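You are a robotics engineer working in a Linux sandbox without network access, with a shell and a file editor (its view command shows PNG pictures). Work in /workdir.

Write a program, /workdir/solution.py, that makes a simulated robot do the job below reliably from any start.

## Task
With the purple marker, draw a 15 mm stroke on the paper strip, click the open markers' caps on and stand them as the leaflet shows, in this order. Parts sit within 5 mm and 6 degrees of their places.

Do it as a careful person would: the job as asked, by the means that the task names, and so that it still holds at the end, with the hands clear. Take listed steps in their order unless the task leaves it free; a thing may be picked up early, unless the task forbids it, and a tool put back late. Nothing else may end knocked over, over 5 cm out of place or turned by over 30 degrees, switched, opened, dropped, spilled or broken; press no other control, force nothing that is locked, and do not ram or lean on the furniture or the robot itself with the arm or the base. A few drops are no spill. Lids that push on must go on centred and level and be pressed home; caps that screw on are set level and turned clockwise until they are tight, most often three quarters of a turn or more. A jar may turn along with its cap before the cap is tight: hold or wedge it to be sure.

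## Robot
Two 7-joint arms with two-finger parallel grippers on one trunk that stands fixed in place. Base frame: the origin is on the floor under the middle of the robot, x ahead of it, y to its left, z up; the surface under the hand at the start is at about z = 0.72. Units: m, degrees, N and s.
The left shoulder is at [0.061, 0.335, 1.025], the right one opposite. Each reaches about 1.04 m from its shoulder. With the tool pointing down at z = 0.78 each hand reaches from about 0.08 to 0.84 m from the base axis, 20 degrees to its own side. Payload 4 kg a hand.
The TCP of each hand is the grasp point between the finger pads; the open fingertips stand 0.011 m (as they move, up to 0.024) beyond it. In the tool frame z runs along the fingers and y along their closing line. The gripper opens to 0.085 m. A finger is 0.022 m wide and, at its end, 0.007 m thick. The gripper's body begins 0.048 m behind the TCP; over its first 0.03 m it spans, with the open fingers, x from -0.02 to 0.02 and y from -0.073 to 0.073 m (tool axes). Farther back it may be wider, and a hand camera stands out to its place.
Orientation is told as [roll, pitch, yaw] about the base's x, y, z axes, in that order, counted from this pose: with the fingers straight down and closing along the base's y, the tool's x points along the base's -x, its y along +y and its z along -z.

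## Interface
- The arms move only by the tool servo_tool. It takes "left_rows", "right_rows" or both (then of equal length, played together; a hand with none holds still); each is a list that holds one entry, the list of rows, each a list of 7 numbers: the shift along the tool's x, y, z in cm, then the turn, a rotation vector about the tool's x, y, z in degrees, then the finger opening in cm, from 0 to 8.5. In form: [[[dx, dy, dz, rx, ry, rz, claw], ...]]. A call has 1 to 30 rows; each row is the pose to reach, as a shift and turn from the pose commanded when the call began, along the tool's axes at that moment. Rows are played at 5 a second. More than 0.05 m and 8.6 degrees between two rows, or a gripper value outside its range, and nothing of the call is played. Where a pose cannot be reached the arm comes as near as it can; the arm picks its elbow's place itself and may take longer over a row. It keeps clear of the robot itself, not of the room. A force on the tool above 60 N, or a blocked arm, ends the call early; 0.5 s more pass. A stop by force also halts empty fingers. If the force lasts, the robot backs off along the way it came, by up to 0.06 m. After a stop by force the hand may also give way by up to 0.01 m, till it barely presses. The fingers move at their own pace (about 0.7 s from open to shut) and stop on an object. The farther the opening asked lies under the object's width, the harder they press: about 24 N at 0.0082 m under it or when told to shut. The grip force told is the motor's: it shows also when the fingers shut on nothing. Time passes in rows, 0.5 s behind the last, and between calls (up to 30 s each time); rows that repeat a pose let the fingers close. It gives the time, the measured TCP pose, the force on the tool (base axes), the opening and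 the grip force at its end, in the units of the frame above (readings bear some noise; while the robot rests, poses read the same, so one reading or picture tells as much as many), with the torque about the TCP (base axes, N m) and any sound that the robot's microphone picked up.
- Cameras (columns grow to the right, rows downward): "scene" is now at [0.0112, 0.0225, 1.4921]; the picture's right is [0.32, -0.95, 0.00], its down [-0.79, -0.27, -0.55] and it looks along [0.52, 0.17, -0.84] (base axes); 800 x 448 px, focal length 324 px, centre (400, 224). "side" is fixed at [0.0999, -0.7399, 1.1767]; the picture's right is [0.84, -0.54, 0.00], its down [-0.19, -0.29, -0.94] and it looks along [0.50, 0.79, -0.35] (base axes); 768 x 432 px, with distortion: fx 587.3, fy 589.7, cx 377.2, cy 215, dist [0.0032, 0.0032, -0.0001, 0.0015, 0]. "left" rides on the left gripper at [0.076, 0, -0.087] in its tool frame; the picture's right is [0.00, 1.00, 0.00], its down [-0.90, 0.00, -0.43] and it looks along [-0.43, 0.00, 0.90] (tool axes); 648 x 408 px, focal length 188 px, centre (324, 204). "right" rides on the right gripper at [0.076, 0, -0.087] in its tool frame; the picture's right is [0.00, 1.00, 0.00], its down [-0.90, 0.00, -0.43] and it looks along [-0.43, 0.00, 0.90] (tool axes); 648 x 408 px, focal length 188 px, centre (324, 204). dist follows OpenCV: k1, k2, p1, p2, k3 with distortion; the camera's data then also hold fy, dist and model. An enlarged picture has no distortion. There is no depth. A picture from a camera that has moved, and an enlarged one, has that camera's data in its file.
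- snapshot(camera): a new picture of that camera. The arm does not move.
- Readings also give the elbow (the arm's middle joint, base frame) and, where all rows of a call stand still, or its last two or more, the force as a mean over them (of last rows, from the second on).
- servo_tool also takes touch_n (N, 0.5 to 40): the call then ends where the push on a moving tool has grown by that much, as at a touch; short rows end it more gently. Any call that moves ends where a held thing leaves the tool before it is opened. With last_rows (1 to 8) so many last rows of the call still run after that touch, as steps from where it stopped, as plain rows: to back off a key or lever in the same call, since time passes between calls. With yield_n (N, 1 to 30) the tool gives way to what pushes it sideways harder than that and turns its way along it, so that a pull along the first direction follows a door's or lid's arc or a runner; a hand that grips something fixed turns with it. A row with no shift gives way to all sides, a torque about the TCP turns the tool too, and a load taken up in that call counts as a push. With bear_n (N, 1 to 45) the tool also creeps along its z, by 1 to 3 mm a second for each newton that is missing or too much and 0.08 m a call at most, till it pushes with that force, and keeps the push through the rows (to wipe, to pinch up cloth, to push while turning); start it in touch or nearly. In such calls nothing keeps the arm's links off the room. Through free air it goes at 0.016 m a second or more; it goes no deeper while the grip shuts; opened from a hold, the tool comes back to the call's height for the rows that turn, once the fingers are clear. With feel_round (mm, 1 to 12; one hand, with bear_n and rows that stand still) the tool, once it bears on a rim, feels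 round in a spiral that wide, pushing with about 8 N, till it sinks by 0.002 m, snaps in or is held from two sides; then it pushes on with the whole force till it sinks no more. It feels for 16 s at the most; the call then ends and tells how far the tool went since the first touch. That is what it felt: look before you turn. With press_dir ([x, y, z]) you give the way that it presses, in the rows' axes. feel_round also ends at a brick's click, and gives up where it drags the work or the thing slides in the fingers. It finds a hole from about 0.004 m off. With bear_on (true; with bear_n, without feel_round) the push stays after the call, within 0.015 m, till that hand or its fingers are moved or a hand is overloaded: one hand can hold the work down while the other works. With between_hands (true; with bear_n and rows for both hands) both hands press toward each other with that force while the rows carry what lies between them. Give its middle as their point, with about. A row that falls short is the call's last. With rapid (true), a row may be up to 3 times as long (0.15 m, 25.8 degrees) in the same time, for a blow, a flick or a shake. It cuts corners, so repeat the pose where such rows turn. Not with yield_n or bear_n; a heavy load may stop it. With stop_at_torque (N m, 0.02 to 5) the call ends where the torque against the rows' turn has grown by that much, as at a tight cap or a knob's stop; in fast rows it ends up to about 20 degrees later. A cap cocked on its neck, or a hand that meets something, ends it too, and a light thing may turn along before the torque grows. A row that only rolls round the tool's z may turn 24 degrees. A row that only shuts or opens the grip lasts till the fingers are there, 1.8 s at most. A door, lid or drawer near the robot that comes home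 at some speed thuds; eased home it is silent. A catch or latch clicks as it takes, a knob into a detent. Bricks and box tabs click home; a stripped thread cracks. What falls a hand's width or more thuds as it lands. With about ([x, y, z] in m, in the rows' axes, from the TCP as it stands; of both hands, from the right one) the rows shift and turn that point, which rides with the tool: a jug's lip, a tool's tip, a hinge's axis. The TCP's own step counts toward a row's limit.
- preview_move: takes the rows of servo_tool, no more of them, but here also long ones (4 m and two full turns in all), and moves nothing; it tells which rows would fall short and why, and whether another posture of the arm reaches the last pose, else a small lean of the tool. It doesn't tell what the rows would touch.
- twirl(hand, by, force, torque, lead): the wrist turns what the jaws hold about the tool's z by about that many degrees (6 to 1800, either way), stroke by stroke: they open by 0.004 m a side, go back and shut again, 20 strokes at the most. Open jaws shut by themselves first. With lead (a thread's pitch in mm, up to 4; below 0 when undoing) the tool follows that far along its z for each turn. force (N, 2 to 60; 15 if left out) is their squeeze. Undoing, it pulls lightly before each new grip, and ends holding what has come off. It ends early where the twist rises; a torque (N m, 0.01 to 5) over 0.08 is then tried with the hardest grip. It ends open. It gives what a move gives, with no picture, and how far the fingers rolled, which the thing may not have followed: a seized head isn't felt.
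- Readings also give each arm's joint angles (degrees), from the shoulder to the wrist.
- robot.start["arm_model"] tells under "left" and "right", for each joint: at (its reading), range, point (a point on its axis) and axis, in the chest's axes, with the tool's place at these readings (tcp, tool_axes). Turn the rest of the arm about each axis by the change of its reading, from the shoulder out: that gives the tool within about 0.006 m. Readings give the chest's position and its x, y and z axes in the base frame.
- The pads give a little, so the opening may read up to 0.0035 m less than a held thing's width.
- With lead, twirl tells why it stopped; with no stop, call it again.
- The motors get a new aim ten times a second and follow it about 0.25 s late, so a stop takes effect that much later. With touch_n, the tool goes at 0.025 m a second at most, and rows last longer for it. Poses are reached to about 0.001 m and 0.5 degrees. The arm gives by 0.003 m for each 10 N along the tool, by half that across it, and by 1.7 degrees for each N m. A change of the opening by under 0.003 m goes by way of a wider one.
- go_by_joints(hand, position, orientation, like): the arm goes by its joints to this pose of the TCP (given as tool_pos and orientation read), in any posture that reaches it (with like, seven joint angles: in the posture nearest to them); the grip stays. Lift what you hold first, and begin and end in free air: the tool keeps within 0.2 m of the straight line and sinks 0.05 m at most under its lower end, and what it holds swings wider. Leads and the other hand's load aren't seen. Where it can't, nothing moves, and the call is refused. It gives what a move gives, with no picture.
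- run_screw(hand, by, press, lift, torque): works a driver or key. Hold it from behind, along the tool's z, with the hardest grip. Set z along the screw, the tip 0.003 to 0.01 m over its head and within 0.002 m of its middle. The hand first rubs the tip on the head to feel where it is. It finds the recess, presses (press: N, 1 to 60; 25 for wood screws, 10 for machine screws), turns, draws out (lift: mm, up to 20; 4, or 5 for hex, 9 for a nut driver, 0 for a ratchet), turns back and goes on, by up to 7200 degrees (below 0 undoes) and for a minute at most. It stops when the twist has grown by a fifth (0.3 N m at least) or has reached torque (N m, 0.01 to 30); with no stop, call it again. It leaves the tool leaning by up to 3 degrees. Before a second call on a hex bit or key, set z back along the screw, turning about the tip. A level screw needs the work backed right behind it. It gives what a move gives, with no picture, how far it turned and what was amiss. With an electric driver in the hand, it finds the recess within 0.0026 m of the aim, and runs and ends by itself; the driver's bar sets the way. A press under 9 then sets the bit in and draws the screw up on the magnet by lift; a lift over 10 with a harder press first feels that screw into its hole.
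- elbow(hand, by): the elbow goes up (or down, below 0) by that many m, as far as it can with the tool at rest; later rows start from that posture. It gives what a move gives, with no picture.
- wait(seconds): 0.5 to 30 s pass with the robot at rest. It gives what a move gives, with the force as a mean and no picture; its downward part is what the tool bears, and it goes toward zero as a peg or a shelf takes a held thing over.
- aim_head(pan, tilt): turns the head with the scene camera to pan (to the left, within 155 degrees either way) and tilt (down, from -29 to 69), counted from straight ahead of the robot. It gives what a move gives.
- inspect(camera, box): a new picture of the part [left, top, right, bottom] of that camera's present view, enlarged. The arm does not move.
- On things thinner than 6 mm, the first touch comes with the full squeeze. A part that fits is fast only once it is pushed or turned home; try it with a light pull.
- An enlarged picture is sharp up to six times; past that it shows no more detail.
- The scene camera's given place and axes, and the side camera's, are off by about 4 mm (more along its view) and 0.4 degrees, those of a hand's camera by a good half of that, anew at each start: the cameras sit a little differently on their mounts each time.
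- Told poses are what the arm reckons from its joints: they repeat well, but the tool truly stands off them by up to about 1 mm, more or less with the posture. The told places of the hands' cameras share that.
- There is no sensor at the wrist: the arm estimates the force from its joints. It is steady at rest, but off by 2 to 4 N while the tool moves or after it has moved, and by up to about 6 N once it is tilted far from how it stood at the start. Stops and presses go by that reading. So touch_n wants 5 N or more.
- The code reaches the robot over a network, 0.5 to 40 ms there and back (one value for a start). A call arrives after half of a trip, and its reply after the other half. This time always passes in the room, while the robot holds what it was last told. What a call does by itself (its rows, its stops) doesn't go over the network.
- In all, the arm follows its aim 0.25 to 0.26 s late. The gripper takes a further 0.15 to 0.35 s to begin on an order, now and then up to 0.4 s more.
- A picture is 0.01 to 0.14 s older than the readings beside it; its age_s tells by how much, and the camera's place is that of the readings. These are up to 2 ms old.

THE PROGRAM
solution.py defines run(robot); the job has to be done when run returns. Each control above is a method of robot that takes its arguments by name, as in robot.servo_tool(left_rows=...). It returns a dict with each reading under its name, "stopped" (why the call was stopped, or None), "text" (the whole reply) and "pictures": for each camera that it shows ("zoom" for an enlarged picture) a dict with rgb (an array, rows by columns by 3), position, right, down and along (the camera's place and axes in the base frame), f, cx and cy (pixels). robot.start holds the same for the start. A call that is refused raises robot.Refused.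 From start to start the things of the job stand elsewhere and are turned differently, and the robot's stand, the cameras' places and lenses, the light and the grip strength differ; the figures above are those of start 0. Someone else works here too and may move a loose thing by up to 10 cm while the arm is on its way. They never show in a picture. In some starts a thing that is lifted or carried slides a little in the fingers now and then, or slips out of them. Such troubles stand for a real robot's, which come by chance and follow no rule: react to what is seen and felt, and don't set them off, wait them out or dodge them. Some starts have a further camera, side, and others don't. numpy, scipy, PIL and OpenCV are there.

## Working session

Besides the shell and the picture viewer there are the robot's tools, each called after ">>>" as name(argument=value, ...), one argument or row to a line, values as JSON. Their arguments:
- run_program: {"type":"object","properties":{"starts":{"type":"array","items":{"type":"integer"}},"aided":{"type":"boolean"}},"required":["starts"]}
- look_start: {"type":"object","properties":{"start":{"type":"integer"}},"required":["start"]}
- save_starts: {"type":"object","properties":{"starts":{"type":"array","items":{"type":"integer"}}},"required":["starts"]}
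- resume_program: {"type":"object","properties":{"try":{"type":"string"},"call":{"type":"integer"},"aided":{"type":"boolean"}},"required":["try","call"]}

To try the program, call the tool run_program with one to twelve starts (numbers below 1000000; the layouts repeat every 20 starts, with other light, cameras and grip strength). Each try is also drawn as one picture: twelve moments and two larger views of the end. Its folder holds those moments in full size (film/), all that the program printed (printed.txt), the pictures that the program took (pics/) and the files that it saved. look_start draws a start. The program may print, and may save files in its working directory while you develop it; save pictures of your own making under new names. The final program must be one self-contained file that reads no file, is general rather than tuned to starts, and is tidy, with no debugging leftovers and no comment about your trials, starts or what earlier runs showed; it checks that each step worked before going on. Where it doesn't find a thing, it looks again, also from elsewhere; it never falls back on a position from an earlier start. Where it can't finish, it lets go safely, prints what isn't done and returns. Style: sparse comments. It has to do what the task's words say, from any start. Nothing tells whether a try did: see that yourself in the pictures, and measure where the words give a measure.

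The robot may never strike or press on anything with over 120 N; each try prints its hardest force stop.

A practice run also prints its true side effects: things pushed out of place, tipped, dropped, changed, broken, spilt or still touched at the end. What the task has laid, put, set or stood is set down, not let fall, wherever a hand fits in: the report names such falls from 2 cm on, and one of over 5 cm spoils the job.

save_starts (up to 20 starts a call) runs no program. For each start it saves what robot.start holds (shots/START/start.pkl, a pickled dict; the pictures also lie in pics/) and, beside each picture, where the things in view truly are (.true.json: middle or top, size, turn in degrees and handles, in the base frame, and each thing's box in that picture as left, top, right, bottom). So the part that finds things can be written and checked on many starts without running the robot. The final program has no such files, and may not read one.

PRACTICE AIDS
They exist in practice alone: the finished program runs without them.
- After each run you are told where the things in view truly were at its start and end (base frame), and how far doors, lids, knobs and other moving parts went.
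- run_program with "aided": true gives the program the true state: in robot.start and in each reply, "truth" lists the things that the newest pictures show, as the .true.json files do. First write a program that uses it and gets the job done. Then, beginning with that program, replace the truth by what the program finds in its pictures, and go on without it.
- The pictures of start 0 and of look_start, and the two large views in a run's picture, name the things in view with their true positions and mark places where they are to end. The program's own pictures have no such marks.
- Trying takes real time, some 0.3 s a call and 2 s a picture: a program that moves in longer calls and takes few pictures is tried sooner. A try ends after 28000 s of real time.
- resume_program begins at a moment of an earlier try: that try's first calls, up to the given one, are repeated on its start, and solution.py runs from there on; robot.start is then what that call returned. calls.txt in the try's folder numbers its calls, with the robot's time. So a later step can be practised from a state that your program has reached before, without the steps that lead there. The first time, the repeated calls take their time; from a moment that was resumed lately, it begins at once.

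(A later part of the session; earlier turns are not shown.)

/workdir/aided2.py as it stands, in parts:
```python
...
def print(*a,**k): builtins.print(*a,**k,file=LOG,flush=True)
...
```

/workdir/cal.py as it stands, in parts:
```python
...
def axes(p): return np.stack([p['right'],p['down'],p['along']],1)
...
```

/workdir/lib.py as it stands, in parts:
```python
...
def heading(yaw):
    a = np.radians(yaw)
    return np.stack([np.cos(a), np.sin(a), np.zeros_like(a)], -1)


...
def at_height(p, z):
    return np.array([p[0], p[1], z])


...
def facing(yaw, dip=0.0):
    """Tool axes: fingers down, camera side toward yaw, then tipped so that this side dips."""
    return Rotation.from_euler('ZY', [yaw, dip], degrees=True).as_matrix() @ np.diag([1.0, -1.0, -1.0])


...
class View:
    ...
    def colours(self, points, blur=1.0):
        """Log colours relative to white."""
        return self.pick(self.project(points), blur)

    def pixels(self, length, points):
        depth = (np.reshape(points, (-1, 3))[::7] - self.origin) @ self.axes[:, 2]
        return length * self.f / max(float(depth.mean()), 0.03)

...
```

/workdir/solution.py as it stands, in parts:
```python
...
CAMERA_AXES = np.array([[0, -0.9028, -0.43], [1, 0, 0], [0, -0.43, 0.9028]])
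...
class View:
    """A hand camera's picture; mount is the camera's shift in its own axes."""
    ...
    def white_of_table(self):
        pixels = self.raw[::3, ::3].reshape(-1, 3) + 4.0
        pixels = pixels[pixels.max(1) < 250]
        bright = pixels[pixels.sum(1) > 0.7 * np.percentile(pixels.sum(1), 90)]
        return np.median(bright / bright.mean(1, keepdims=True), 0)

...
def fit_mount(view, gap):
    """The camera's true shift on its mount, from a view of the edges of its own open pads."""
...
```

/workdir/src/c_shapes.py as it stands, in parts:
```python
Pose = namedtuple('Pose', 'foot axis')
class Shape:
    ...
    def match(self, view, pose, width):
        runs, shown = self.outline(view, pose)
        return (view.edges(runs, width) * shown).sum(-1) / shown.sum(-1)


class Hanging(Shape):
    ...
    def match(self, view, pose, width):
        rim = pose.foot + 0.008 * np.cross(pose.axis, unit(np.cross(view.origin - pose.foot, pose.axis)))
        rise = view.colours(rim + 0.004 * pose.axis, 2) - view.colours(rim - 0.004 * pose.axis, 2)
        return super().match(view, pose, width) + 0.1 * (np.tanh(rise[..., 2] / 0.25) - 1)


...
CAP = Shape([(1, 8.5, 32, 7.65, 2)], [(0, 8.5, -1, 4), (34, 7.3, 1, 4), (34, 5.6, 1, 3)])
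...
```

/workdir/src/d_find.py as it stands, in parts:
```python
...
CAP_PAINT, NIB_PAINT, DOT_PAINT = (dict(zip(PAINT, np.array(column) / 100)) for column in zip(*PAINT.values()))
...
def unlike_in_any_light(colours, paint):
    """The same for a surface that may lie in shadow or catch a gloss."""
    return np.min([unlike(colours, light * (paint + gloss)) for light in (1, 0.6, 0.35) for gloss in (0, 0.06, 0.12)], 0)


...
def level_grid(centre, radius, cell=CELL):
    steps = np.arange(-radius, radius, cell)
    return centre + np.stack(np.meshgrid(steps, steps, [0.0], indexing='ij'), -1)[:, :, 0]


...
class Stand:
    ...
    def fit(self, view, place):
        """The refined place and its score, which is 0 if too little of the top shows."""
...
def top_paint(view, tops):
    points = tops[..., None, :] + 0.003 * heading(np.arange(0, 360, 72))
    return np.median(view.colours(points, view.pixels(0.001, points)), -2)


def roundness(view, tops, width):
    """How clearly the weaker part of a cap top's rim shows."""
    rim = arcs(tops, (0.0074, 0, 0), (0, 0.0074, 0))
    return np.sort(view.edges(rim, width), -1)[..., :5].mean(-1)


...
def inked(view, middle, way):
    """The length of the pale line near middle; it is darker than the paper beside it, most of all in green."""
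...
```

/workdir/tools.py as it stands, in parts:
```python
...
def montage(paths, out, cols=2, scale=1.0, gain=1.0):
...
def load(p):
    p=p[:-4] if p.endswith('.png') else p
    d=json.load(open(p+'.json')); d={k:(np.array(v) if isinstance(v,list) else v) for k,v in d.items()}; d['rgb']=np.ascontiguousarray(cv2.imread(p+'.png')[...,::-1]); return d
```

View /workdir/runs/032_start102092/film.png

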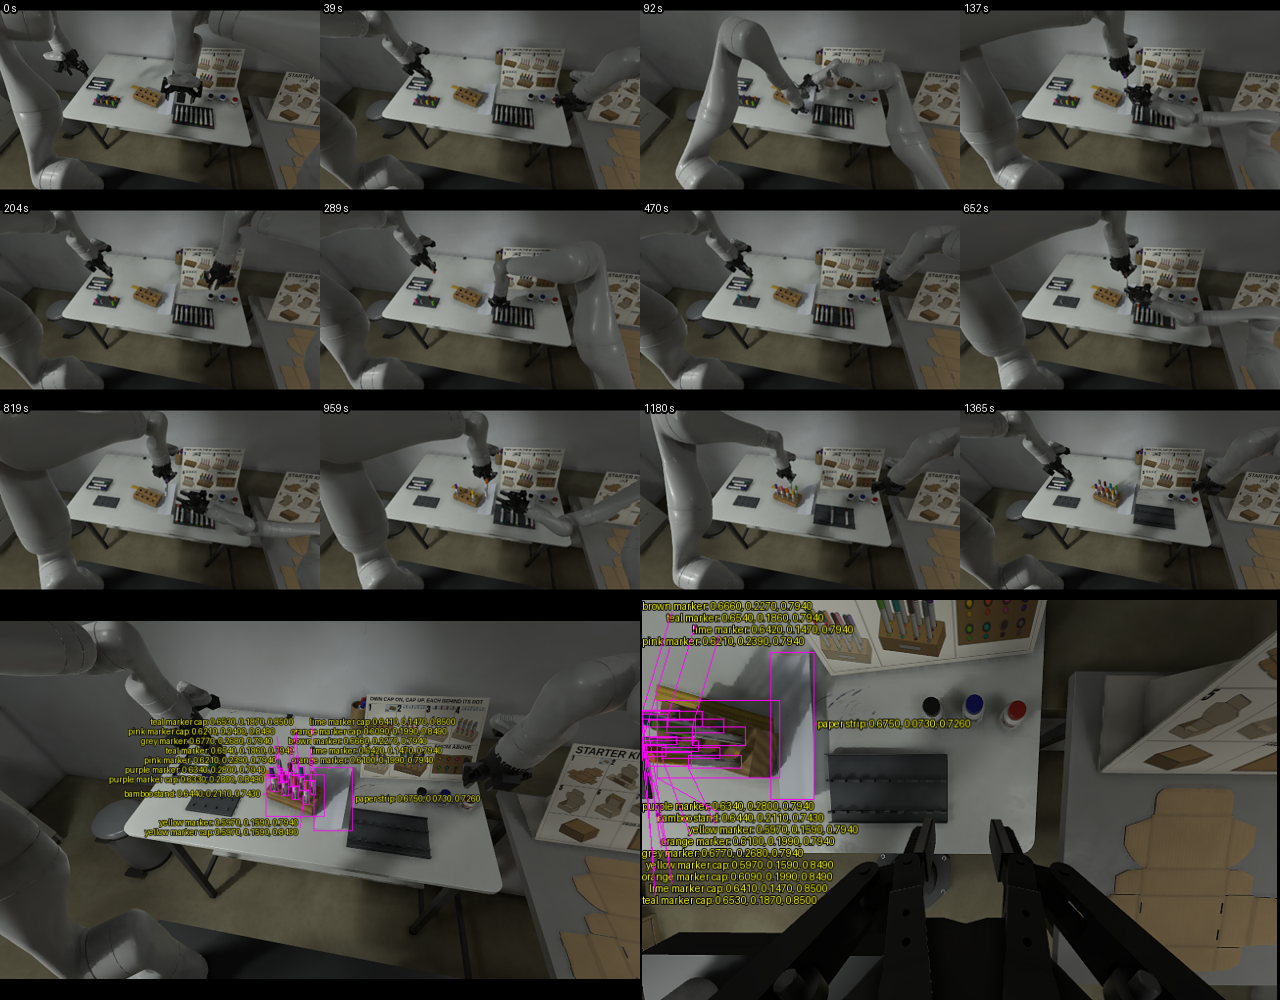

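```bash
cd /workdir; ls runs/032_start102092 runs/032_start102092/pics | head -30; ls runs/032_start102092/pics | wc -l; head -30 runs/032_start102092/calls.txt | cut -c1-250; cat rv.py; cat tools.py
```

```text
runs/032_start102092:
calls.txt
film
film.png
pics
printed.txt
solution.py

runs/032_start102092/pics:
000_left.json
000_left.png
000_right.json
000_right.png
000_scene.json
000_scene.png
000_side.json
000_side.png
005_zoom.json
005_zoom.png
008_zoom.json
008_zoom.png
013_zoom.json
013_zoom.png
016_zoom.json
016_zoom.png
018_zoom.json
018_zoom.png
022_zoom.json
022_zoom.png
026_zoom.json
326
1 8.1 s go_by_joints
2 9.8 s servo_tool
3 10.7 s servo_tool
4 10.8 s inspect
5 13.6 s servo_tool
6 13.6 s inspect
7 21.2 s go_by_joints
8 22.9 s servo_tool
9 23.9 s servo_tool
10 23.9 s inspect
11 26.9 s servo_tool
12 26.9 s inspect
13 29.8 s servo_tool
14 29.8 s inspect
15 33.4 s servo_tool
16 34.0 s servo_tool
17 34.0 s inspect
18 39.2 s servo_tool
19 40.3 s servo_tool
20 40.3 s inspect
21 45.8 s servo_tool
22 45.8 s inspect
23 51.1 s servo_tool
24 52.2 s servo_tool
25 56.8 s servo_tool
26 56.8 s inspect
27 57.8 s servo_tool
28 59.9 s servo_tool
29 61.4 s servo_tool
30 64.6 s servo_tool
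# run viewer: Run('016_start113')(k, 'left') -> View of k-th zoom picture; CLI: python3 rv.py run cols scale k k k
from lib import *
from tools import *
from dd import show
import re,sys,time
class Run:
    def __init__(s,name):
        s.dir=sorted(glob.glob(f'runs/{name}*'))[-1] if not name.startswith('runs') else name; s.P=sorted(glob.glob(s.dir+'/pics/*zoom.png'),key=lambda p:int(p.split('/')[-1].split('_')[0]))
        s.log=open(s.dir+'/log.txt').read(); s.cal={m[0]:(eval(m[2]),eval(m[1])) for m in re.findall(r'(left|right) white (\[.*?\]) mount (\[.*?\])',s.log)}
    def __call__(s,k,arm='left'): return View(load(s.P[k]),*s.cal.get(arm,()))
if __name__=='__main__':
    r=Run(sys.argv[1]); montage([show(r(int(k)),None,1,k) for k in sys.argv[4:]],'tmp/a.png',int(sys.argv[2]),float(sys.argv[3]))
import cv2, numpy as np, json, glob
def montage(paths, out, cols=2, scale=1.0, gain=1.0):
    ims=[]
    for p in paths:
        im=cv2.imread(p) if isinstance(p,str) else p
        im=np.clip(im.astype(float)*gain,0,255).astype(np.uint8)
        if scale!=1: im=cv2.resize(im,None,fx=scale,fy=scale,interpolation=cv2.INTER_CUBIC if scale>1 else cv2.INTER_AREA)
        if isinstance(p,str): cv2.putText(im,p[-40:],(5,15),0,0.45,(0,255,255),1)
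        ims.append(im)
    h=max(i.shape[0] for i in ims); w=max(i.shape[1] for i in ims)
    rows=(len(ims)+cols-1)//cols
    M=np.zeros((rows*h,cols*w,3),np.uint8)
    for k,i in enumerate(ims):
        M[(k//cols)*h:(k//cols)*h+i.shape[0],(k%cols)*w:(k%cols)*w+i.shape[1]]=i
    cv2.imwrite(out,M)
def load(p):
    p=p[:-4] if p.endswith('.png') else p
    d=json.load(open(p+'.json')); d={k:(np.array(v) if isinstance(v,list) else v) for k,v in d.items()}; d['rgb']=np.ascontiguousarray(cv2.imread(p+'.png')[...,::-1]); return d
```

```bash
cd /workdir && cat > fin.py <<'EOF'
# final-run viewer: lists zoom pictures with the hand's place; calibrates from the run's own first pictures
import sys, glob, json, importlib.util, numpy as np, cv2
from tools import *
spec=importlib.util.spec_from_file_location('S','solution.py'); S=importlib.util.module_from_spec(spec); spec.loader.exec_module(S)
class Fin:
    def __init__(s,name):
        s.dir=sorted(glob.glob(f'runs/*{name}*'))[-1]
        s.P=sorted(glob.glob(s.dir+'/pics/*zoom.png'),key=lambda p:int(p.split('/')[-1].split('_')[0]))
        s.J=[json.load(open(p[:-4]+'.json')) for p in s.P]
        s.cal={}
    def tcp(s,k):
        j=s.J[k]; ax=np.stack([j['right'],j['down'],j['along']],1); tool=ax@S.CAMERA_AXES.T
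        return np.array(j['position'])-tool@S.CAMERA_AT
    def calib(s):
        for arm,k in (('left',0),('right',2)):
            m,_=S.fit_mount(S.View(load(s.P[k])),0.085)
            s.cal[arm]=(m,S.View(load(s.P[k+1])).white_of_table())
    def __call__(s,k,arm='left'):
        if not s.cal: s.calib()
        return S.View(load(s.P[k]),*s.cal[arm])
if __name__=='__main__':
    r=Fin(sys.argv[1]); a,b=int(sys.argv[2]),int(sys.argv[3])
    for k in range(len(r.P))[a:b]:
        print(k,r.P[k].split('/')[-1],np.round(r.tcp(k),3),round(r.J[k]['f']),{x:r.J[k][x] for x in r.J[k] if x in('camera','t','of')})
EOF
cat runs/032_start102092/pics/005_zoom.json | head -50 | tr -d '\n '; echo; python3 fin.py 102092 110 170
```

```text
{"position":[0.6433,0.3796,1.1358],"right":[0.0011,-1.0,0.0002],"down":[-0.9684,-0.0011,-0.2495],"along":[0.2495,0.0001,-0.9684],"f":582.4,"cx":325.6,"cy":44.3,"age_s":0.133}
110 599_zoom.png [0.543 0.057 0.946] 282 {}
111 603_zoom.png [0.545 0.073 1.079] 840 {}
112 613_zoom.png [0.545 0.255 1.02 ] 536 {}
113 616_zoom.png [0.618 0.24  0.92 ] 888 {}
114 617_zoom.png [0.618 0.24  0.92 ] 540 {}
115 622_zoom.png [0.618 0.241 0.932] 902 {}
116 626_zoom.png [ 0.437 -0.142  1.02 ] 688 {}
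117 630_zoom.png [ 0.54  -0.137  0.802] 408 {}
118 638_zoom.png [0.546 0.071 1.082] 935 {}
119 639_zoom.png [0.545 0.056 0.945] 282 {}
120 643_zoom.png [0.546 0.072 1.079] 840 {}
121 654_zoom.png [0.544 0.257 1.019] 536 {}
122 657_zoom.png [0.638 0.147 0.919] 888 {}
123 663_zoom.png [0.638 0.148 0.931] 891 {}
124 666_zoom.png [ 0.439 -0.121  1.02 ] 688 {}
125 670_zoom.png [ 0.539 -0.045  0.802] 408 {}
126 678_zoom.png [0.546 0.072 1.082] 935 {}
127 679_zoom.png [0.543 0.056 0.947] 282 {}
128 683_zoom.png [0.546 0.072 1.08 ] 840 {}
129 693_zoom.png [0.544 0.256 1.02 ] 536 {}
130 697_zoom.png [0.65  0.188 0.918] 888 {}
131 702_zoom.png [0.651 0.188 0.931] 902 {}
132 705_zoom.png [ 0.438 -0.116  1.02 ] 688 {}
133 709_zoom.png [ 0.542 -0.198  0.8  ] 408 {}
134 717_zoom.png [0.545 0.073 1.084] 935 {}
135 718_zoom.png [0.544 0.057 0.947] 282 {}
136 722_zoom.png [0.546 0.071 1.079] 840 {}
137 733_zoom.png [0.545 0.256 1.02 ] 536 {}
138 737_zoom.png [0.662 0.228 0.918] 888 {}
139 742_zoom.png [0.663 0.228 0.932] 902 {}
140 745_zoom.png [ 0.439 -0.151  1.021] 688 {}
141 747_zoom.png [ 0.439 -0.106  1.02 ] 688 {}
142 751_zoom.png [ 0.54  -0.104  0.802] 408 {}
143 759_zoom.png [0.548 0.071 1.083] 935 {}
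144 760_zoom.png [0.544 0.057 0.946] 282 {}
145 764_zoom.png [0.545 0.072 1.079] 840 {}
146 774_zoom.png [0.544 0.257 1.02 ] 536 {}
147 790_zoom.png [0.545 0.255 1.02 ] 536 {}
148 793_zoom.png [0.674 0.268 0.918] 888 {}
149 798_zoom.png [0.674 0.269 0.93 ] 881 {}
150 801_zoom.png [0.545 0.256 1.02 ] 536 {}
151 804_zoom.png [0.631 0.279 0.927] 888 {}
152 807_zoom.png [0.594 0.16  0.928] 888 {}
153 810_zoom.png [0.606 0.199 0.927] 888 {}
154 813_zoom.png [0.619 0.238 0.928] 888 {}
155 816_zoom.png [0.639 0.147 0.928] 888 {}
156 819_zoom.png [0.65  0.185 0.928] 888 {}
157 822_zoom.png [0.663 0.226 0.928] 888 {}
158 825_zoom.png [0.675 0.266 0.927] 888 {}
```

```bash
cd /workdir && python3 fin.py 102092 86 112; sed -n 470,620p runs/032_start102092/calls.txt | tr '\n' ';' | sed 's/servo_tool/sv/g; s/ s / /g'; echo; sed -n 710,745p runs/032_start102092/calls.txt | tr '\n' ';' | sed 's/servo_tool/sv/g; s/ s / /g'
```

```text
86 463_zoom.png [0.544 0.257 1.019] 536 {}
87 479_zoom.png [0.545 0.257 1.02 ] 536 {}
88 482_zoom.png [0.629 0.281 0.918] 888 {}
89 487_zoom.png [0.63  0.28  0.932] 902 {}
90 490_zoom.png [ 0.438 -0.121  1.021] 688 {}
91 495_zoom.png [ 0.539 -0.166  0.802] 408 {}
92 503_zoom.png [0.546 0.073 1.083] 935 {}
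93 504_zoom.png [0.543 0.056 0.945] 282 {}
94 508_zoom.png [0.545 0.071 1.078] 840 {}
95 518_zoom.png [0.542 0.256 1.018] 536 {}
96 522_zoom.png [0.594 0.16  0.92 ] 888 {}
97 527_zoom.png [0.595 0.16  0.931] 891 {}
98 530_zoom.png [ 0.439 -0.128  1.02 ] 688 {}
99 534_zoom.png [ 0.541 -0.013  0.802] 408 {}
100 542_zoom.png [0.546 0.073 1.083] 935 {}
101 543_zoom.png [0.544 0.057 0.946] 282 {}
102 547_zoom.png [0.545 0.071 1.079] 840 {}
103 559_zoom.png [0.543 0.257 1.02 ] 536 {}
104 574_zoom.png [0.545 0.255 1.021] 536 {}
105 577_zoom.png [0.606 0.2   0.918] 888 {}
106 582_zoom.png [0.607 0.2   0.932] 902 {}
107 585_zoom.png [ 0.438 -0.121  1.02 ] 688 {}
108 590_zoom.png [ 0.54  -0.229  0.8  ] 408 {}
109 598_zoom.png [0.547 0.071 1.084] 935 {}
110 599_zoom.png [0.543 0.057 0.946] 282 {}
111 603_zoom.png [0.545 0.073 1.079] 840 {}
470 910.5 inspect;471 912.1 sv;472 914.3 sv;473 915.8 sv;474 917.3 sv;475 917.3 inspect;476 919.8 sv;477 922.6 sv;478 922.6 inspect;479 927.0 sv;480 928.1 sv;481 932.6 sv;482 932.6 inspect;483 933.7 sv;484 935.6 sv;485 937.1 sv;486 940.5 sv;487 943.6 sv;488 944.5 sv;489 947.8 sv;490 947.8 inspect;491 947.8 inspect;492 949.2 sv;493 950.8 sv;494 951.5 sv;495 951.5 inspect;496 952.4 sv;497 954.3 sv;498 955.8 sv;499 957.3 sv;500 958.5 sv;501 962.0 sv;502 964.7 go_by_joints;503 965.7 wait;504 967.4 sv;505 968.1 sv;506 968.1 inspect;507 969.9 sv;508 973.6 sv;509 974.6 wait;510 975.5 sv;511 977.3 sv;512 978.3 wait;513 979.2 sv;514 980.1 sv;515 981.0 sv;516 982.0 wait;517 982.9 sv;518 983.8 sv;519 984.7 sv;520 986.2 sv;521 986.2 inspect;522 988.0 sv;523 992.6 sv;524 992.6 inspect;525 994.0 sv;526 996.2 sv;527 997.7 sv;528 999.0 sv;529 999.0 inspect;530 1001.5 sv;531 1003.6 sv;532 1003.6 inspect;533 1008.2 sv;534 1009.3 sv;535 1013.8 sv;536 1013.8 inspect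;537 1014.9 sv;538 1016.8 sv;539 1018.3 sv;540 1021.0 sv;541 1024.1 sv;542 1025.0 sv;543 1027.5 sv;544 1027.5 inspect;545 1027.5 inspect;546 1029.0 sv;547 1029.9 sv;548 1030.6 sv;549 1030.6 inspect;550 1031.4 sv;551 1033.3 sv;552 1035.0 sv;553 1036.7 sv;554 1038.6 sv;555 1042.0 sv;556 1043.0 wait;557 1044.8 sv;558 1045.5 sv;559 1045.5 inspect;560 1047.0 sv;561 1051.6 sv;562 1051.6 inspect;563 1052.0 inspect;564 1053.2 sv;565 1055.4 sv;566 1056.9 sv;567 1058.4 sv;568 1058.4 inspect;569 1060.6 sv;570 1062.9 sv;571 1062.9 inspect;572 1067.3 sv;573 1068.8 sv;574 1073.3 sv;575 1073.3 inspect;576 1074.5 sv;577 1076.4 sv;578 1077.9 sv;579 1080.6 sv;580 1084.5 sv;581 1085.4 sv;582 1088.2 sv;583 1088.2 inspect;584 1088.2 inspect;585 1090.2 sv;586 1091.2 sv;587 1091.8 sv;588 1091.9 inspect;589 1092.7 sv;590 1094.6 sv;591 1096.3 sv;592 1098.0 sv;593 1099.1 sv;594 1103.2 sv;595 1106.4 go_by_joints;596 1107.4 wait;597 1109.1 sv;598 1109.8 sv;599 1109.8 inspect;600 1111.9 sv;601 1116.5 sv;602 1116.5 inspect;603 1117.9 sv;604 1120.1 sv;605 1121.6 sv;606 1122.9 sv;607 1122.9 inspect;608 1125.6 sv;609 1128.4 sv;610 1128.4 inspect;611 1132.8 sv;612 1134.0 sv;613 1138.5 sv;614 1138.5 inspect;615 1139.7 sv;616 1141.6 sv;617 1143.1 sv;618 1147.0 sv;619 1150.8 sv;620 1151.7 sv;
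710 1294.5 sv;711 1295.4 sv;712 1299.4 sv;713 1300.4 wait;714 1302.2 sv;715 1302.8 sv;716 1302.8 inspect;717 1304.9 sv;718 1309.1 sv;719 1310.1 wait;720 1311.0 sv;721 1312.5 sv;722 1313.5 wait;723 1315.1 sv;724 1316.1 sv;725 1317.0 sv;726 1318.0 wait;727 1318.9 sv;728 1319.8 sv;729 1320.7 sv;730 1322.3 sv;731 1322.3 inspect;732 1324.6 sv;733 1329.1 sv;734 1329.2 inspect;735 1330.6 sv;736 1332.8 sv;737 1334.3 sv;738 1335.8 sv;739 1335.8 inspect;740 1338.2 sv;741 1339.7 sv;742 1339.7 inspect;743 1341.6 sv;744 1342.7 sv;745 1342.7 inspect;
```

```bash
cd /workdir && cat > strokes.py <<'EOF'
# measures the stroke in final runs, from the right hand's pictures before and after drawing
import sys
from fin import *
ims=[]
for name in sys.argv[1:]:
    r=Fin(name); r.calib()
    ks=[]
    for k in range(4,30):
        v=S.View(load(r.P[k]))
        if abs(v.tool[2,2]+0.707)<0.06 and v.tcp[2]<0.88: ks.append(k)
    v=r(ks[-1],'right')
    # ground point in the picture's middle
    d=v.axes@np.append((v.size/2-v.centre)/v.f,1); mid=v.origin+d*(S.PAPER_TOP-v.origin[2])/d[2]
    L=S.inked(v,mid,np.array([1.,0,0]))
    g=S.level_grid(mid,0.02,0.0001); c=np.exp(v.colours(g,1.0)); c=c/np.median(c.reshape(-1,3),0)
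    im=np.uint8(np.clip((c[...,::-1]-0.6)/0.45,0,1)*255).transpose(1,0,2).copy()
    for mm in range(0,41): cv2.line(im,(mm*10,399),(mm*10,390 if mm%5 else 378),(0,0,0),1)
    cv2.putText(im,f'{name} n={len(ks)-1} ink {L*1000:.1f}',(5,20),0,0.6,(0,0,255),2); ims.append(im)
    print(name,ks,'ink mm',round(L*1000,1),'travel of nib',round((L-S.INK_WIDTH)*1000,1),np.round(mid,3))
montage(ims,'tmp/a.png',5,0.7)
EOF
python3 strokes.py 121010 236531 102092 309693 294514 686775 460536 281897 743438 452839
```

```text
121010 [12, 13] ink mm 18.8 travel of nib 17.0 [ 0.728 -0.023  0.721]
236531 [12, 13] ink mm 18.3 travel of nib 16.5 [0.621 0.089 0.721]
102092 [12, 13] ink mm 17.9 travel of nib 16.1 [0.709 0.085 0.721]
309693 [13, 14] ink mm 17.8 travel of nib 16.0 [ 0.78  -0.009  0.721]
294514 [12, 13] ink mm 18.5 travel of nib 16.7 [0.707 0.042 0.721]
686775 [12, 13] ink mm 17.4 travel of nib 15.6 [0.768 0.042 0.721]
460536 [12, 13] ink mm 17.2 travel of nib 15.4 [0.671 0.046 0.721]
281897 [12, 13] ink mm 18.0 travel of nib 16.2 [ 0.747 -0.012  0.721]
743438 [12, 13] ink mm 17.3 travel of nib 15.5 [0.73  0.041 0.721]
452839 [12, 13] ink mm 18.4 travel of nib 16.6 [ 0.754 -0.06   0.721]
```

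View /workdir/tmp/a.png

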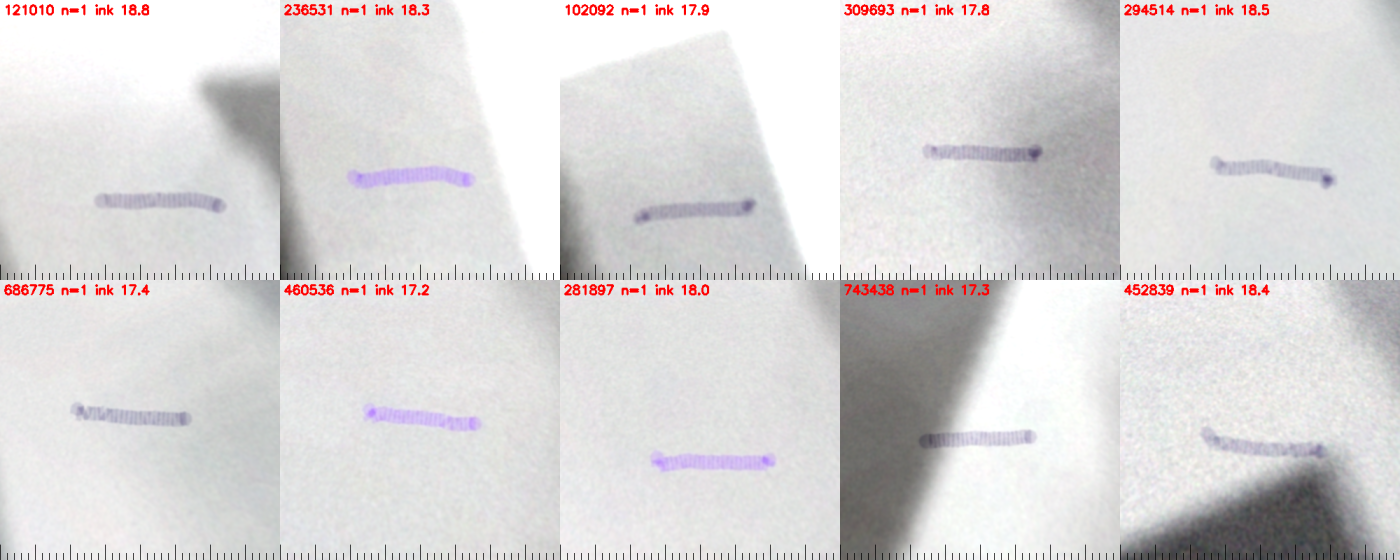

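```bash
cd /workdir && python3 fin.py 121010 68 86; python3 fin.py 236531 66 92
```

```text
68 371_zoom.png [0.543 0.056 0.949] 230 {}
69 379_zoom.png [ 0.41  -0.26   1.018] 688 {}
70 387_zoom.png [ 0.509 -0.337  0.801] 406 {}
71 391_zoom.png [0.421 0.394 1.021] 840 {}
72 394_zoom.png [0.495 0.371 0.815] 840 {}
73 401_zoom.png [ 0.408 -0.259  1.02 ] 688 {}
74 406_zoom.png [ 0.509 -0.243  0.801] 427 {}
75 414_zoom.png [0.532 0.077 1.076] 935 {}
76 415_zoom.png [0.543 0.056 0.947] 230 {}
77 423_zoom.png [ 0.408 -0.259  1.019] 688 {}
78 442_zoom.png [ 0.407 -0.257  1.02 ] 688 {}
79 449_zoom.png [ 0.508 -0.243  0.803] 410 {}
80 454_zoom.png [ 0.408 -0.256  1.019] 688 {}
81 458_zoom.png [ 0.508 -0.211  0.801] 408 {}
82 466_zoom.png [0.547 0.072 1.084] 935 {}
83 467_zoom.png [0.543 0.056 0.947] 282 {}
84 471_zoom.png [0.546 0.071 1.079] 840 {}
85 482_zoom.png [0.47  0.109 1.02 ] 536 {}
66 354_zoom.png [0.471 0.46  0.815] 840 {}
67 362_zoom.png [ 0.345 -0.136  1.02 ] 688 {}
68 366_zoom.png [ 0.449 -0.213  0.801] 427 {}
69 374_zoom.png [0.534 0.079 1.079] 935 {}
70 375_zoom.png [0.543 0.057 0.945] 230 {}
71 380_zoom.png [0.53  0.079 1.076] 935 {}
72 381_zoom.png [0.544 0.056 0.947] 233 {}
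73 389_zoom.png [ 0.344 -0.135  1.02 ] 688 {}
74 397_zoom.png [ 0.449 -0.215  0.802] 410 {}
75 401_zoom.png [0.354 0.525 1.019] 840 {}
76 404_zoom.png [0.425 0.5   0.815] 840 {}
77 417_zoom.png [0.329 0.545 1.02 ] 840 {}
78 421_zoom.png [0.426 0.5   0.814] 840 {}
79 428_zoom.png [ 0.345 -0.136  1.021] 688 {}
80 432_zoom.png [ 0.444 -0.12   0.799] 427 {}
81 441_zoom.png [0.532 0.08  1.079] 935 {}
82 442_zoom.png [0.543 0.057 0.946] 230 {}
83 446_zoom.png [0.532 0.076 1.077] 936 {}
84 447_zoom.png [0.545 0.056 0.946] 229 {}
85 455_zoom.png [ 0.341 -0.135  1.019] 688 {}
86 462_zoom.png [ 0.445 -0.123  0.8  ] 407 {}
87 467_zoom.png [ 0.343 -0.134  1.021] 688 {}
88 471_zoom.png [ 0.444 -0.091  0.8  ] 408 {}
89 479_zoom.png [0.546 0.071 1.082] 935 {}
90 480_zoom.png [0.545 0.056 0.946] 282 {}
91 484_zoom.png [0.545 0.073 1.079] 840 {}
```

```bash
cd /workdir && python3 -c "
from fin import *
a=Fin('121010'); b=Fin('236531')
montage([a.P[k] for k in (77,78,79)]+[b.P[k] for k in (75,76,78)],'tmp/a.png',3,0.7,1.2)
"; sed -n 385,415p runs/032_start121010/calls.txt | tr '\n' ';' | sed 's/servo_tool/sv/g; s/ s / /g'
```

```text
385 759.8 sv;386 760.8 wait;387 761.9 sv;388 762.8 sv;389 763.8 sv;390 765.4 sv;391 765.5 inspect;392 769.5 sv;393 771.3 sv;394 773.6 sv;395 775.8 sv;396 777.1 sv;397 778.5 sv;398 778.5 inspect;399 781.3 sv;400 787.5 go_by_joints;401 789.1 sv;402 789.1 inspect;403 793.7 sv;404 794.9 sv;405 799.4 sv;406 799.4 inspect;407 800.6 sv;408 802.5 sv;409 804.2 sv;410 806.8 sv;411 810.0 sv;412 810.9 sv;413 814.2 sv;414 814.3 inspect;415 814.3 inspect;
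```

View /workdir/tmp/a.png

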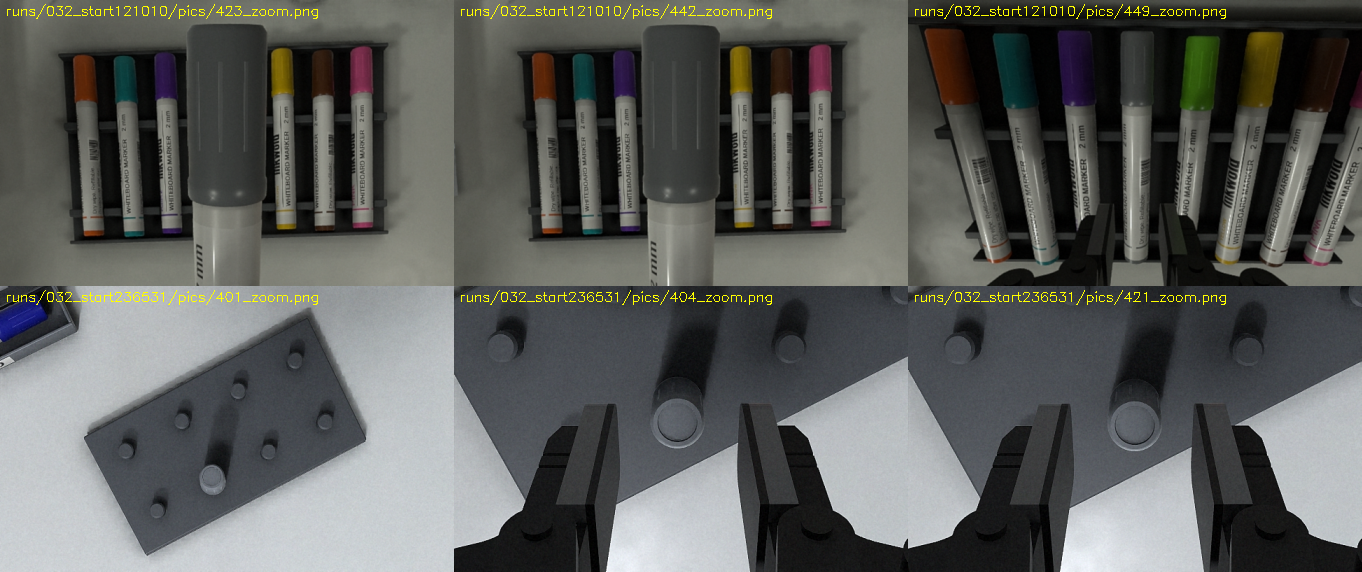

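```bash
cd /workdir && cat > t60.py <<'EOF'
import sys
from fin import *
from multiprocessing import Pool
def one(name):
    r=Fin(name); r.calib(); out=[]
    for k in range(len(r.P)):
        t=r.tcp(k)
        if abs(t[2]-0.815)<0.004 and t[1]>0.2 and abs(r.J[k]['f']-840)<15:
            v=r(k); lean=S.facing(-25,-20)
            foot=v.tcp-(0.024*S.UP-lean@S.PADS)-0.05*S.UP; foot[2]=S.TABLE+0.008
            def score(spots,width): return S.CAP.match(v,S.Pose(np.column_stack([spots,np.full(len(spots),foot[2])]),S.UP),width)
            spot,value=S.fit(score,foot[:2],np.array([0.001,0.001]),[5,5],0.001,tries=2)
            top=S.at_height(spot,foot[2]+S.CAP.length)
            colour=S.top_paint(v,top); pts=top+np.multiply.outer([0.002,0.0045],S.heading(np.arange(0,360,45)))
            ev=v.colours(pts,v.pixels(0.0008,pts)).mean(-1).std()
            cost={n:float(S.unlike_in_any_light(colour,p)) for n,p in S.CAP_PAINT.items()}
            nm=sorted(cost,key=cost.get)
            rd=S.roundness(v,top,0.0008)
            out.append(f'{name} {k} {nm[0]} {cost[nm[0]]:.2f} next {cost[nm[1]]:.2f} even {ev:.3f} value {value:.2f} round {rd:.2f} clear {(value+rd)/2:.3f} shift {np.round((spot-foot[:2])*1000,1)}')
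    return out
if __name__=='__main__':
    for o in Pool(4).map(one,sys.argv[1:]):
        for l in o: print(l)
EOF
nproc; python3 t60.py 121010 236531 102092 309693 294514 686775 460536 281897 743438 452839 > tmp/caps.txt; grep -E "grey|brown" tmp/caps.txt; sort -k14,14n tmp/caps.txt | head -12
```

```text
2
121010 64 brown 0.02 next 0.36 even 0.069 value 0.59 round 0.53 clear 0.559 shift [-0.3 -0.1]
121010 72 grey 0.01 next 0.37 even 0.070 value 0.48 round 0.49 clear 0.485 shift [ 0.3 -0.3]
236531 66 brown 0.04 next 0.33 even 0.065 value 0.57 round 0.51 clear 0.543 shift [-1.   0.2]
236531 76 grey 0.07 next 0.38 even 0.358 value 0.36 round 0.17 clear 0.265 shift [ 5.7 -3.2]
236531 78 grey 0.03 next 0.37 even 0.055 value 0.41 round 0.35 clear 0.382 shift [ 0.6 -0.9]
102092 66 brown 0.06 next 0.39 even 0.066 value 0.52 round 0.51 clear 0.518 shift [ 0.  -0.3]
102092 74 grey 0.02 next 0.37 even 0.069 value 0.46 round 0.51 clear 0.485 shift [ 2.2 -0.7]
309693 65 brown 0.03 next 0.36 even 0.072 value 0.56 round 0.51 clear 0.535 shift [-1.2 -0.9]
309693 73 grey 0.02 next 0.37 even 0.074 value 0.48 round 0.51 clear 0.493 shift [-1.2 -0.8]
294514 62 brown 0.08 next 0.40 even 0.062 value 0.54 round 0.51 clear 0.523 shift [-0.3 -0. ]
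294514 70 grey 0.02 next 0.37 even 0.061 value 0.43 round 0.55 clear 0.493 shift [0.3 0.4]
686775 64 brown 0.03 next 0.35 even 0.059 value 0.49 round 0.51 clear 0.503 shift [-0.3  1.2]
686775 72 grey 0.01 next 0.37 even 0.060 value 0.45 round 0.51 clear 0.476 shift [-1.3  0.2]
460536 62 brown 0.08 next 0.41 even 0.055 value 0.53 round 0.53 clear 0.528 shift [-0.4 -0.1]
460536 70 grey 0.01 next 0.37 even 0.067 value 0.43 round 0.53 clear 0.477 shift [-0.  -0.9]
281897 62 brown 0.03 next 0.34 even 0.060 value 0.51 round 0.50 clear 0.505 shift [-0.6  1. ]
281897 70 grey 0.02 next 0.37 even 0.066 value 0.42 round 0.47 clear 0.447 shift [ 0.1 -1. ]
743438 68 brown 0.05 next 0.36 even 0.070 value 0.54 round 0.49 clear 0.517 shift [ 0.2 -0.7]
743438 78 grey 0.02 next 0.37 even 0.067 value 0.44 round 0.50 clear 0.474 shift [-0.3 -2.1]
452839 62 brown 0.04 next 0.34 even 0.062 value 0.55 round 0.51 clear 0.530 shift [-1.   1.5]
452839 70 grey 0.00 next 0.37 even 0.068 value 0.45 round 0.50 clear 0.472 shift [-0.9  0.8]
236531 76 grey 0.07 next 0.38 even 0.358 value 0.36 round 0.17 clear 0.265 shift [ 5.7 -3.2]
236531 78 grey 0.03 next 0.37 even 0.055 value 0.41 round 0.35 clear 0.382 shift [ 0.6 -0.9]
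281897 70 grey 0.02 next 0.37 even 0.066 value 0.42 round 0.47 clear 0.447 shift [ 0.1 -1. ]
452839 70 grey 0.00 next 0.37 even 0.068 value 0.45 round 0.50 clear 0.472 shift [-0.9  0.8]
743438 78 grey 0.02 next 0.37 even 0.067 value 0.44 round 0.50 clear 0.474 shift [-0.3 -2.1]
686775 72 grey 0.01 next 0.37 even 0.060 value 0.45 round 0.51 clear 0.476 shift [-1.3  0.2]
460536 70 grey 0.01 next 0.37 even 0.067 value 0.43 round 0.53 clear 0.477 shift [-0.  -0.9]
102092 74 grey 0.02 next 0.37 even 0.069 value 0.46 round 0.51 clear 0.485 shift [ 2.2 -0.7]
121010 72 grey 0.01 next 0.37 even 0.070 value 0.48 round 0.49 clear 0.485 shift [ 0.3 -0.3]
294514 70 grey 0.02 next 0.37 even 0.061 value 0.43 round 0.55 clear 0.493 shift [0.3 0.4]
309693 73 grey 0.02 next 0.37 even 0.074 value 0.48 round 0.51 clear 0.493 shift [-1.2 -0.8]
686775 64 brown 0.03 next 0.35 even 0.059 value 0.49 round 0.51 clear 0.503 shift [-0.3  1.2]
```

```bash
cd /workdir && sed -n 378,386p runs/032_start121010/calls.txt | tr '\n' ';' | sed 's/servo_tool/sv/g; s/ s / /g'; echo; cat build.sh ed.py; grep -n "def fit_cap" -A14 src/d_find.py; grep -n "touch_n" src/*.py | cut -c1-170
```

```text
378 750.7 sv;379 751.7 wait;380 752.7 sv;381 753.6 sv;382 755.3 sv;383 756.3 wait;384 757.3 sv;385 759.8 sv;386 760.8 wait;
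cd /workdir
cat src/*.py > solution.py
sed "s#^LOG = open('log.txt', 'a')#LOG = open('/dev/null', 'a') if not __import__('os').environ.get('V') else __import__('sys').stdout#" solution.py > lib.py
def sub(path, old, new):
    path='src/'+path+'.py'; s=open(path).read(); assert s.count(old)==1, (path, s.count(old), old); open(path,'w').write(s.replace(old,new))
def between(path, a, b, new):
    path='src/'+path+'.py'; s=open(path).read(); i=s.index(a); j=s.index(b,i) if b else len(s); open(path,'w').write(s[:i]+new+s[j:])
287:def fit_cap(view, foot, name):
288-    """An upright cap's refined foot, its clearness (0 unless its top is evenly of that paint) and its colour."""
289-    def score(spots, width):
290-        return CAP.match(view, Pose(np.column_stack([spots, np.full(len(spots), foot[2])]), UP), width)
291-
292-    spot, value = fit(score, foot[:2], np.array([0.001, 0.001]), [5, 5], 0.001, tries=2)
293-    top = at_height(spot, foot[2] + CAP.length)
294-    colour, points = top_paint(view, top), top + np.multiply.outer([0.002, 0.0045], heading(np.arange(0, 360, 45)))
295-    even = view.colours(points, view.pixels(0.0008, points)).mean(-1).std() < 0.13
296-    note('   uneven', view.colours(points, view.pixels(0.0008, points)).mean(-1).std()) if view.f > 900 else None  #DEV
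297-    clearness = (value + roundness(view, top, 0.0008)) / 2 if even and is_painted(colour, CAP_PAINT, name) else 0
298-    return top - CAP.length * UP, clearness, colour
299-
300-
301-def find_caps(view, centre, radius, names, height=TABLE + 0.008, avoid=()):
src/f_arm.py:141:        self.follow([(tcp, axes)], step=0.004, touch_n=6)
src/g_job.py:80:            arm.go((hover, axes), touch_n=15)
src/g_job.py:89:        if not arm.follow([(tcp, axes)], step=0.005, touch_n=10):
src/g_job.py:109:        arm.go((foot + reach, arm.lean), step=0.01, touch_n=10)
src/g_job.py:214:        arm.follow([(tcp + 0.006 * UP, arm.lean)], step=0.005, touch_n=8)
src/g_job.py:233:        arm.go(nib_at(start + 0.035 * UP), step=0.01, touch_n=8)
src/g_job.py:237:            if (arm.follow([nib_at(start + 0.012 * UP)], step=0.003, touch_n=6)
src/g_job.py:238:                    and arm.follow([nib_at(start - 0.012 * UP)], step=0.001, touch_n=5)):
src/g_job.py:298:        left.follow([left.pose_for(0, nib - 0.038 * marker.axis, axes, marker.axis)], step=0.005, touch_n=14)
src/g_job.py:314:            right.go((tcp, OFFERING), step=0.01, touch_n=10)
src/g_job.py:331:        arm.go(over(0.02), step=0.01, hold=1, touch_n=10)
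src/g_job.py:332:        if arm.follow([over(-0.009)], step=0.003, touch_n=6):
src/g_job.py:377:            if not arm.follow([arm.pose_for(0, hole + 0.012 * UP, arm.lean)], step=0.01, touch_n=6):
src/g_job.py:393:                arm.go(arm.pose_for(0, hole + 0.006 * UP, arm.lean), hold=1, touch_n=10)
src/g_job.py:394:                arm.follow([arm.pose_for(0, hole - (HOLE_DEPTH - 0.003) * UP, arm.lean)], step=0.008, touch_n=6)
```

```bash
cd /workdir && sed -n 366,398p runs/032_start121010/calls.txt | tr '\n' ';' | sed 's/servo_tool/sv/g; s/ s / /g'; echo; sed -n 318,345p src/g_job.py; sed -n 368,405p src/g_job.py; cat src/b0_dev.py
```

```text
366 725.0 inspect;367 727.2 sv;368 729.7 sv;369 731.5 sv;370 733.2 sv;371 735.5 sv;372 736.5 sv;373 740.8 sv;374 740.8 inspect;375 744.9 sv;376 746.7 sv;377 749.0 sv;378 750.7 sv;379 751.7 wait;380 752.7 sv;381 753.6 sv;382 755.3 sv;383 756.3 wait;384 757.3 sv;385 759.8 sv;386 760.8 wait;387 761.9 sv;388 762.8 sv;389 763.8 sv;390 765.4 sv;391 765.5 inspect;392 769.5 sv;393 771.3 sv;394 773.6 sv;395 775.8 sv;396 777.1 sv;397 778.5 sv;398 778.5 inspect;
    def lay_down(self, name):
        """Lay the capped marker back in its slot, let go and see that it lies there."""
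        arm = self.right
        self.take_capped(name)
        if self.left.grip is not None:
            self.pass_to_right()
        _, slot = self.seek(arm, 'marker', partial(self.tray.find_slot, held=name), name)
        way = heading(slot[3])

        def over(height):
            return arm.pose_for(CAPPED.length / 2, slot[:3] + height * UP, facing(slot[3]), way)

        arm.travel(*over(0.06))
        arm.go(over(0.02), step=0.01, hold=1, touch_n=10)
        if arm.follow([over(-0.009)], step=0.003, touch_n=6):
            raise Setback('the tray is not where it was')
        note(name, 'laid', arm.tcp - over(0)[0], arm.reply['right_contact_force'])  #DEV
        if arm.tcp[2] > over(0.008)[0][2]:
            raise Setback(f'the {name} marker does not go into its slot')
        arm.jaws(0.021)
        self.left.lost_at, arm.lost_at = None, slot[:3]
        arm.go((arm.tcp + 0.047 * UP, facing(slot[3])), step=0.015)
        self.examine(arm, CAPPED_MARKER, name, slot)
        arm.lost_at = None
        arm.park()

    def pass_to_left(self, name):
        """The left hand takes over the capped marker by its cap."""
            left.sense()

    def insert(self, name):
        """Lower the hanging marker into its hole, let go and see that it stands."""
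        arm, stand = self.left, self.stand
        _, place = self.seek_stand()
        hole = stand.hole(place, name)
        arm.travel(*arm.pose_for(0, hole + (STANDING + 0.015) * UP, arm.lean))
        for _ in range(6):
            if not arm.follow([arm.pose_for(0, hole + 0.012 * UP, arm.lean)], step=0.01, touch_n=6):
                if arm.held().foot[2] > hole[2] + 0.03:
                    raise Setback('something is in the way of the hole')
                arm.go((arm.tcp + 0.015 * UP, arm.axes))
            view = arm.look([hole, hole + 0.15 * UP], 0.022)
            arm.grip, score = fit_grip(arm.grip, (0.6, 0.5), [4, 2, 0, 12, 2], HANGING, view)
            place, stand_score = stand.fit(view, place)
            if stand_score < 0.4 or stand.agrees(view, place, name) < 0.3:
                view = arm.look(hole, 0.1)
                place, stand_score = stand.fit(view, place)
            hole = stand.hole(place, name)
            off = arm.held().foot - hole
            note(name, 'hole', place, stand_score, stand.agrees(view, place, name), arm.grip, score, 'off', off)  #DEV
            if 0 < stand_score < 0.4 or stand.agrees(view, place, name) < 0.3 or score < 0.33:
                raise Setback('the marker and its hole do not show')
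            if np.linalg.norm(off[:2]) < 0.003:
                arm.go(arm.pose_for(0, hole + 0.006 * UP, arm.lean), hold=1, touch_n=10)
                arm.follow([arm.pose_for(0, hole - (HOLE_DEPTH - 0.003) * UP, arm.lean)], step=0.008, touch_n=6)
                depth = hole[2] - arm.held().foot[2]
                note('depth', depth, arm.reply['left_contact_force'])  #DEV
                if depth > HOLE_DEPTH - 0.01:
                    break
                arm.go((arm.tcp + (depth + 0.012) * UP, arm.axes), step=0.01)
        else:
            raise Setback(f'the {name} marker does not go into its hole')
        arm.jaws(0.026)
        arm.lost_at = hole
        arm.go((arm.tcp + 0.06 * UP, arm.axes), step=0.015)
        if not stand.has(arm.look(hole + STANDING * UP, 0.04), place, name):
LOG = open('log.txt', 'a')  #DEV
STOP = ''  #DEV
CALLS = [0, -1]  #DEV
def note(*a):  #DEV
    def f(x):  #DEV
        if isinstance(x, Pose): return '(%s %s)' % (f(x.foot), np.round(x.axis, 3))  #DEV
        if isinstance(x, np.ndarray) and x.shape in ((3,), (4,)) and np.abs(x[:3]).max() < 1.5: return str(np.round(x * [1000, 1000, 1000, 1][:len(x)], 1))  #DEV
        return '%.4g' % x if isinstance(x, (float, np.floating)) else str(x)  #DEV
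    print('%03d/p%d' % tuple(CALLS), *map(f, a), file=LOG, flush=True)  #DEV
def keep(tag, im): cv2.imwrite('my_%03d_%s.png' % (CALLS[0], tag), np.uint8(im))  #DEV
np.set_printoptions(suppress=True, linewidth=200, precision=3)  #DEV
class Counted:  #DEV
    def __init__(s, robot): s.r, s.start, s.Refused = robot, robot.start, robot.Refused  #DEV
    def __getattr__(s, k):  #DEV
        def call(**kw):  #DEV
            r = getattr(s.r, k)(**kw); CALLS[0] += 1; CALLS[1] += k == 'inspect'  #DEV
            if r.get('stopped') or r.get('heard'): note('  >>', k, 't', r.get('t'), r.get('stopped'), r.get('heard'))  #DEV
            return r  #DEV
        return call  #DEV
```

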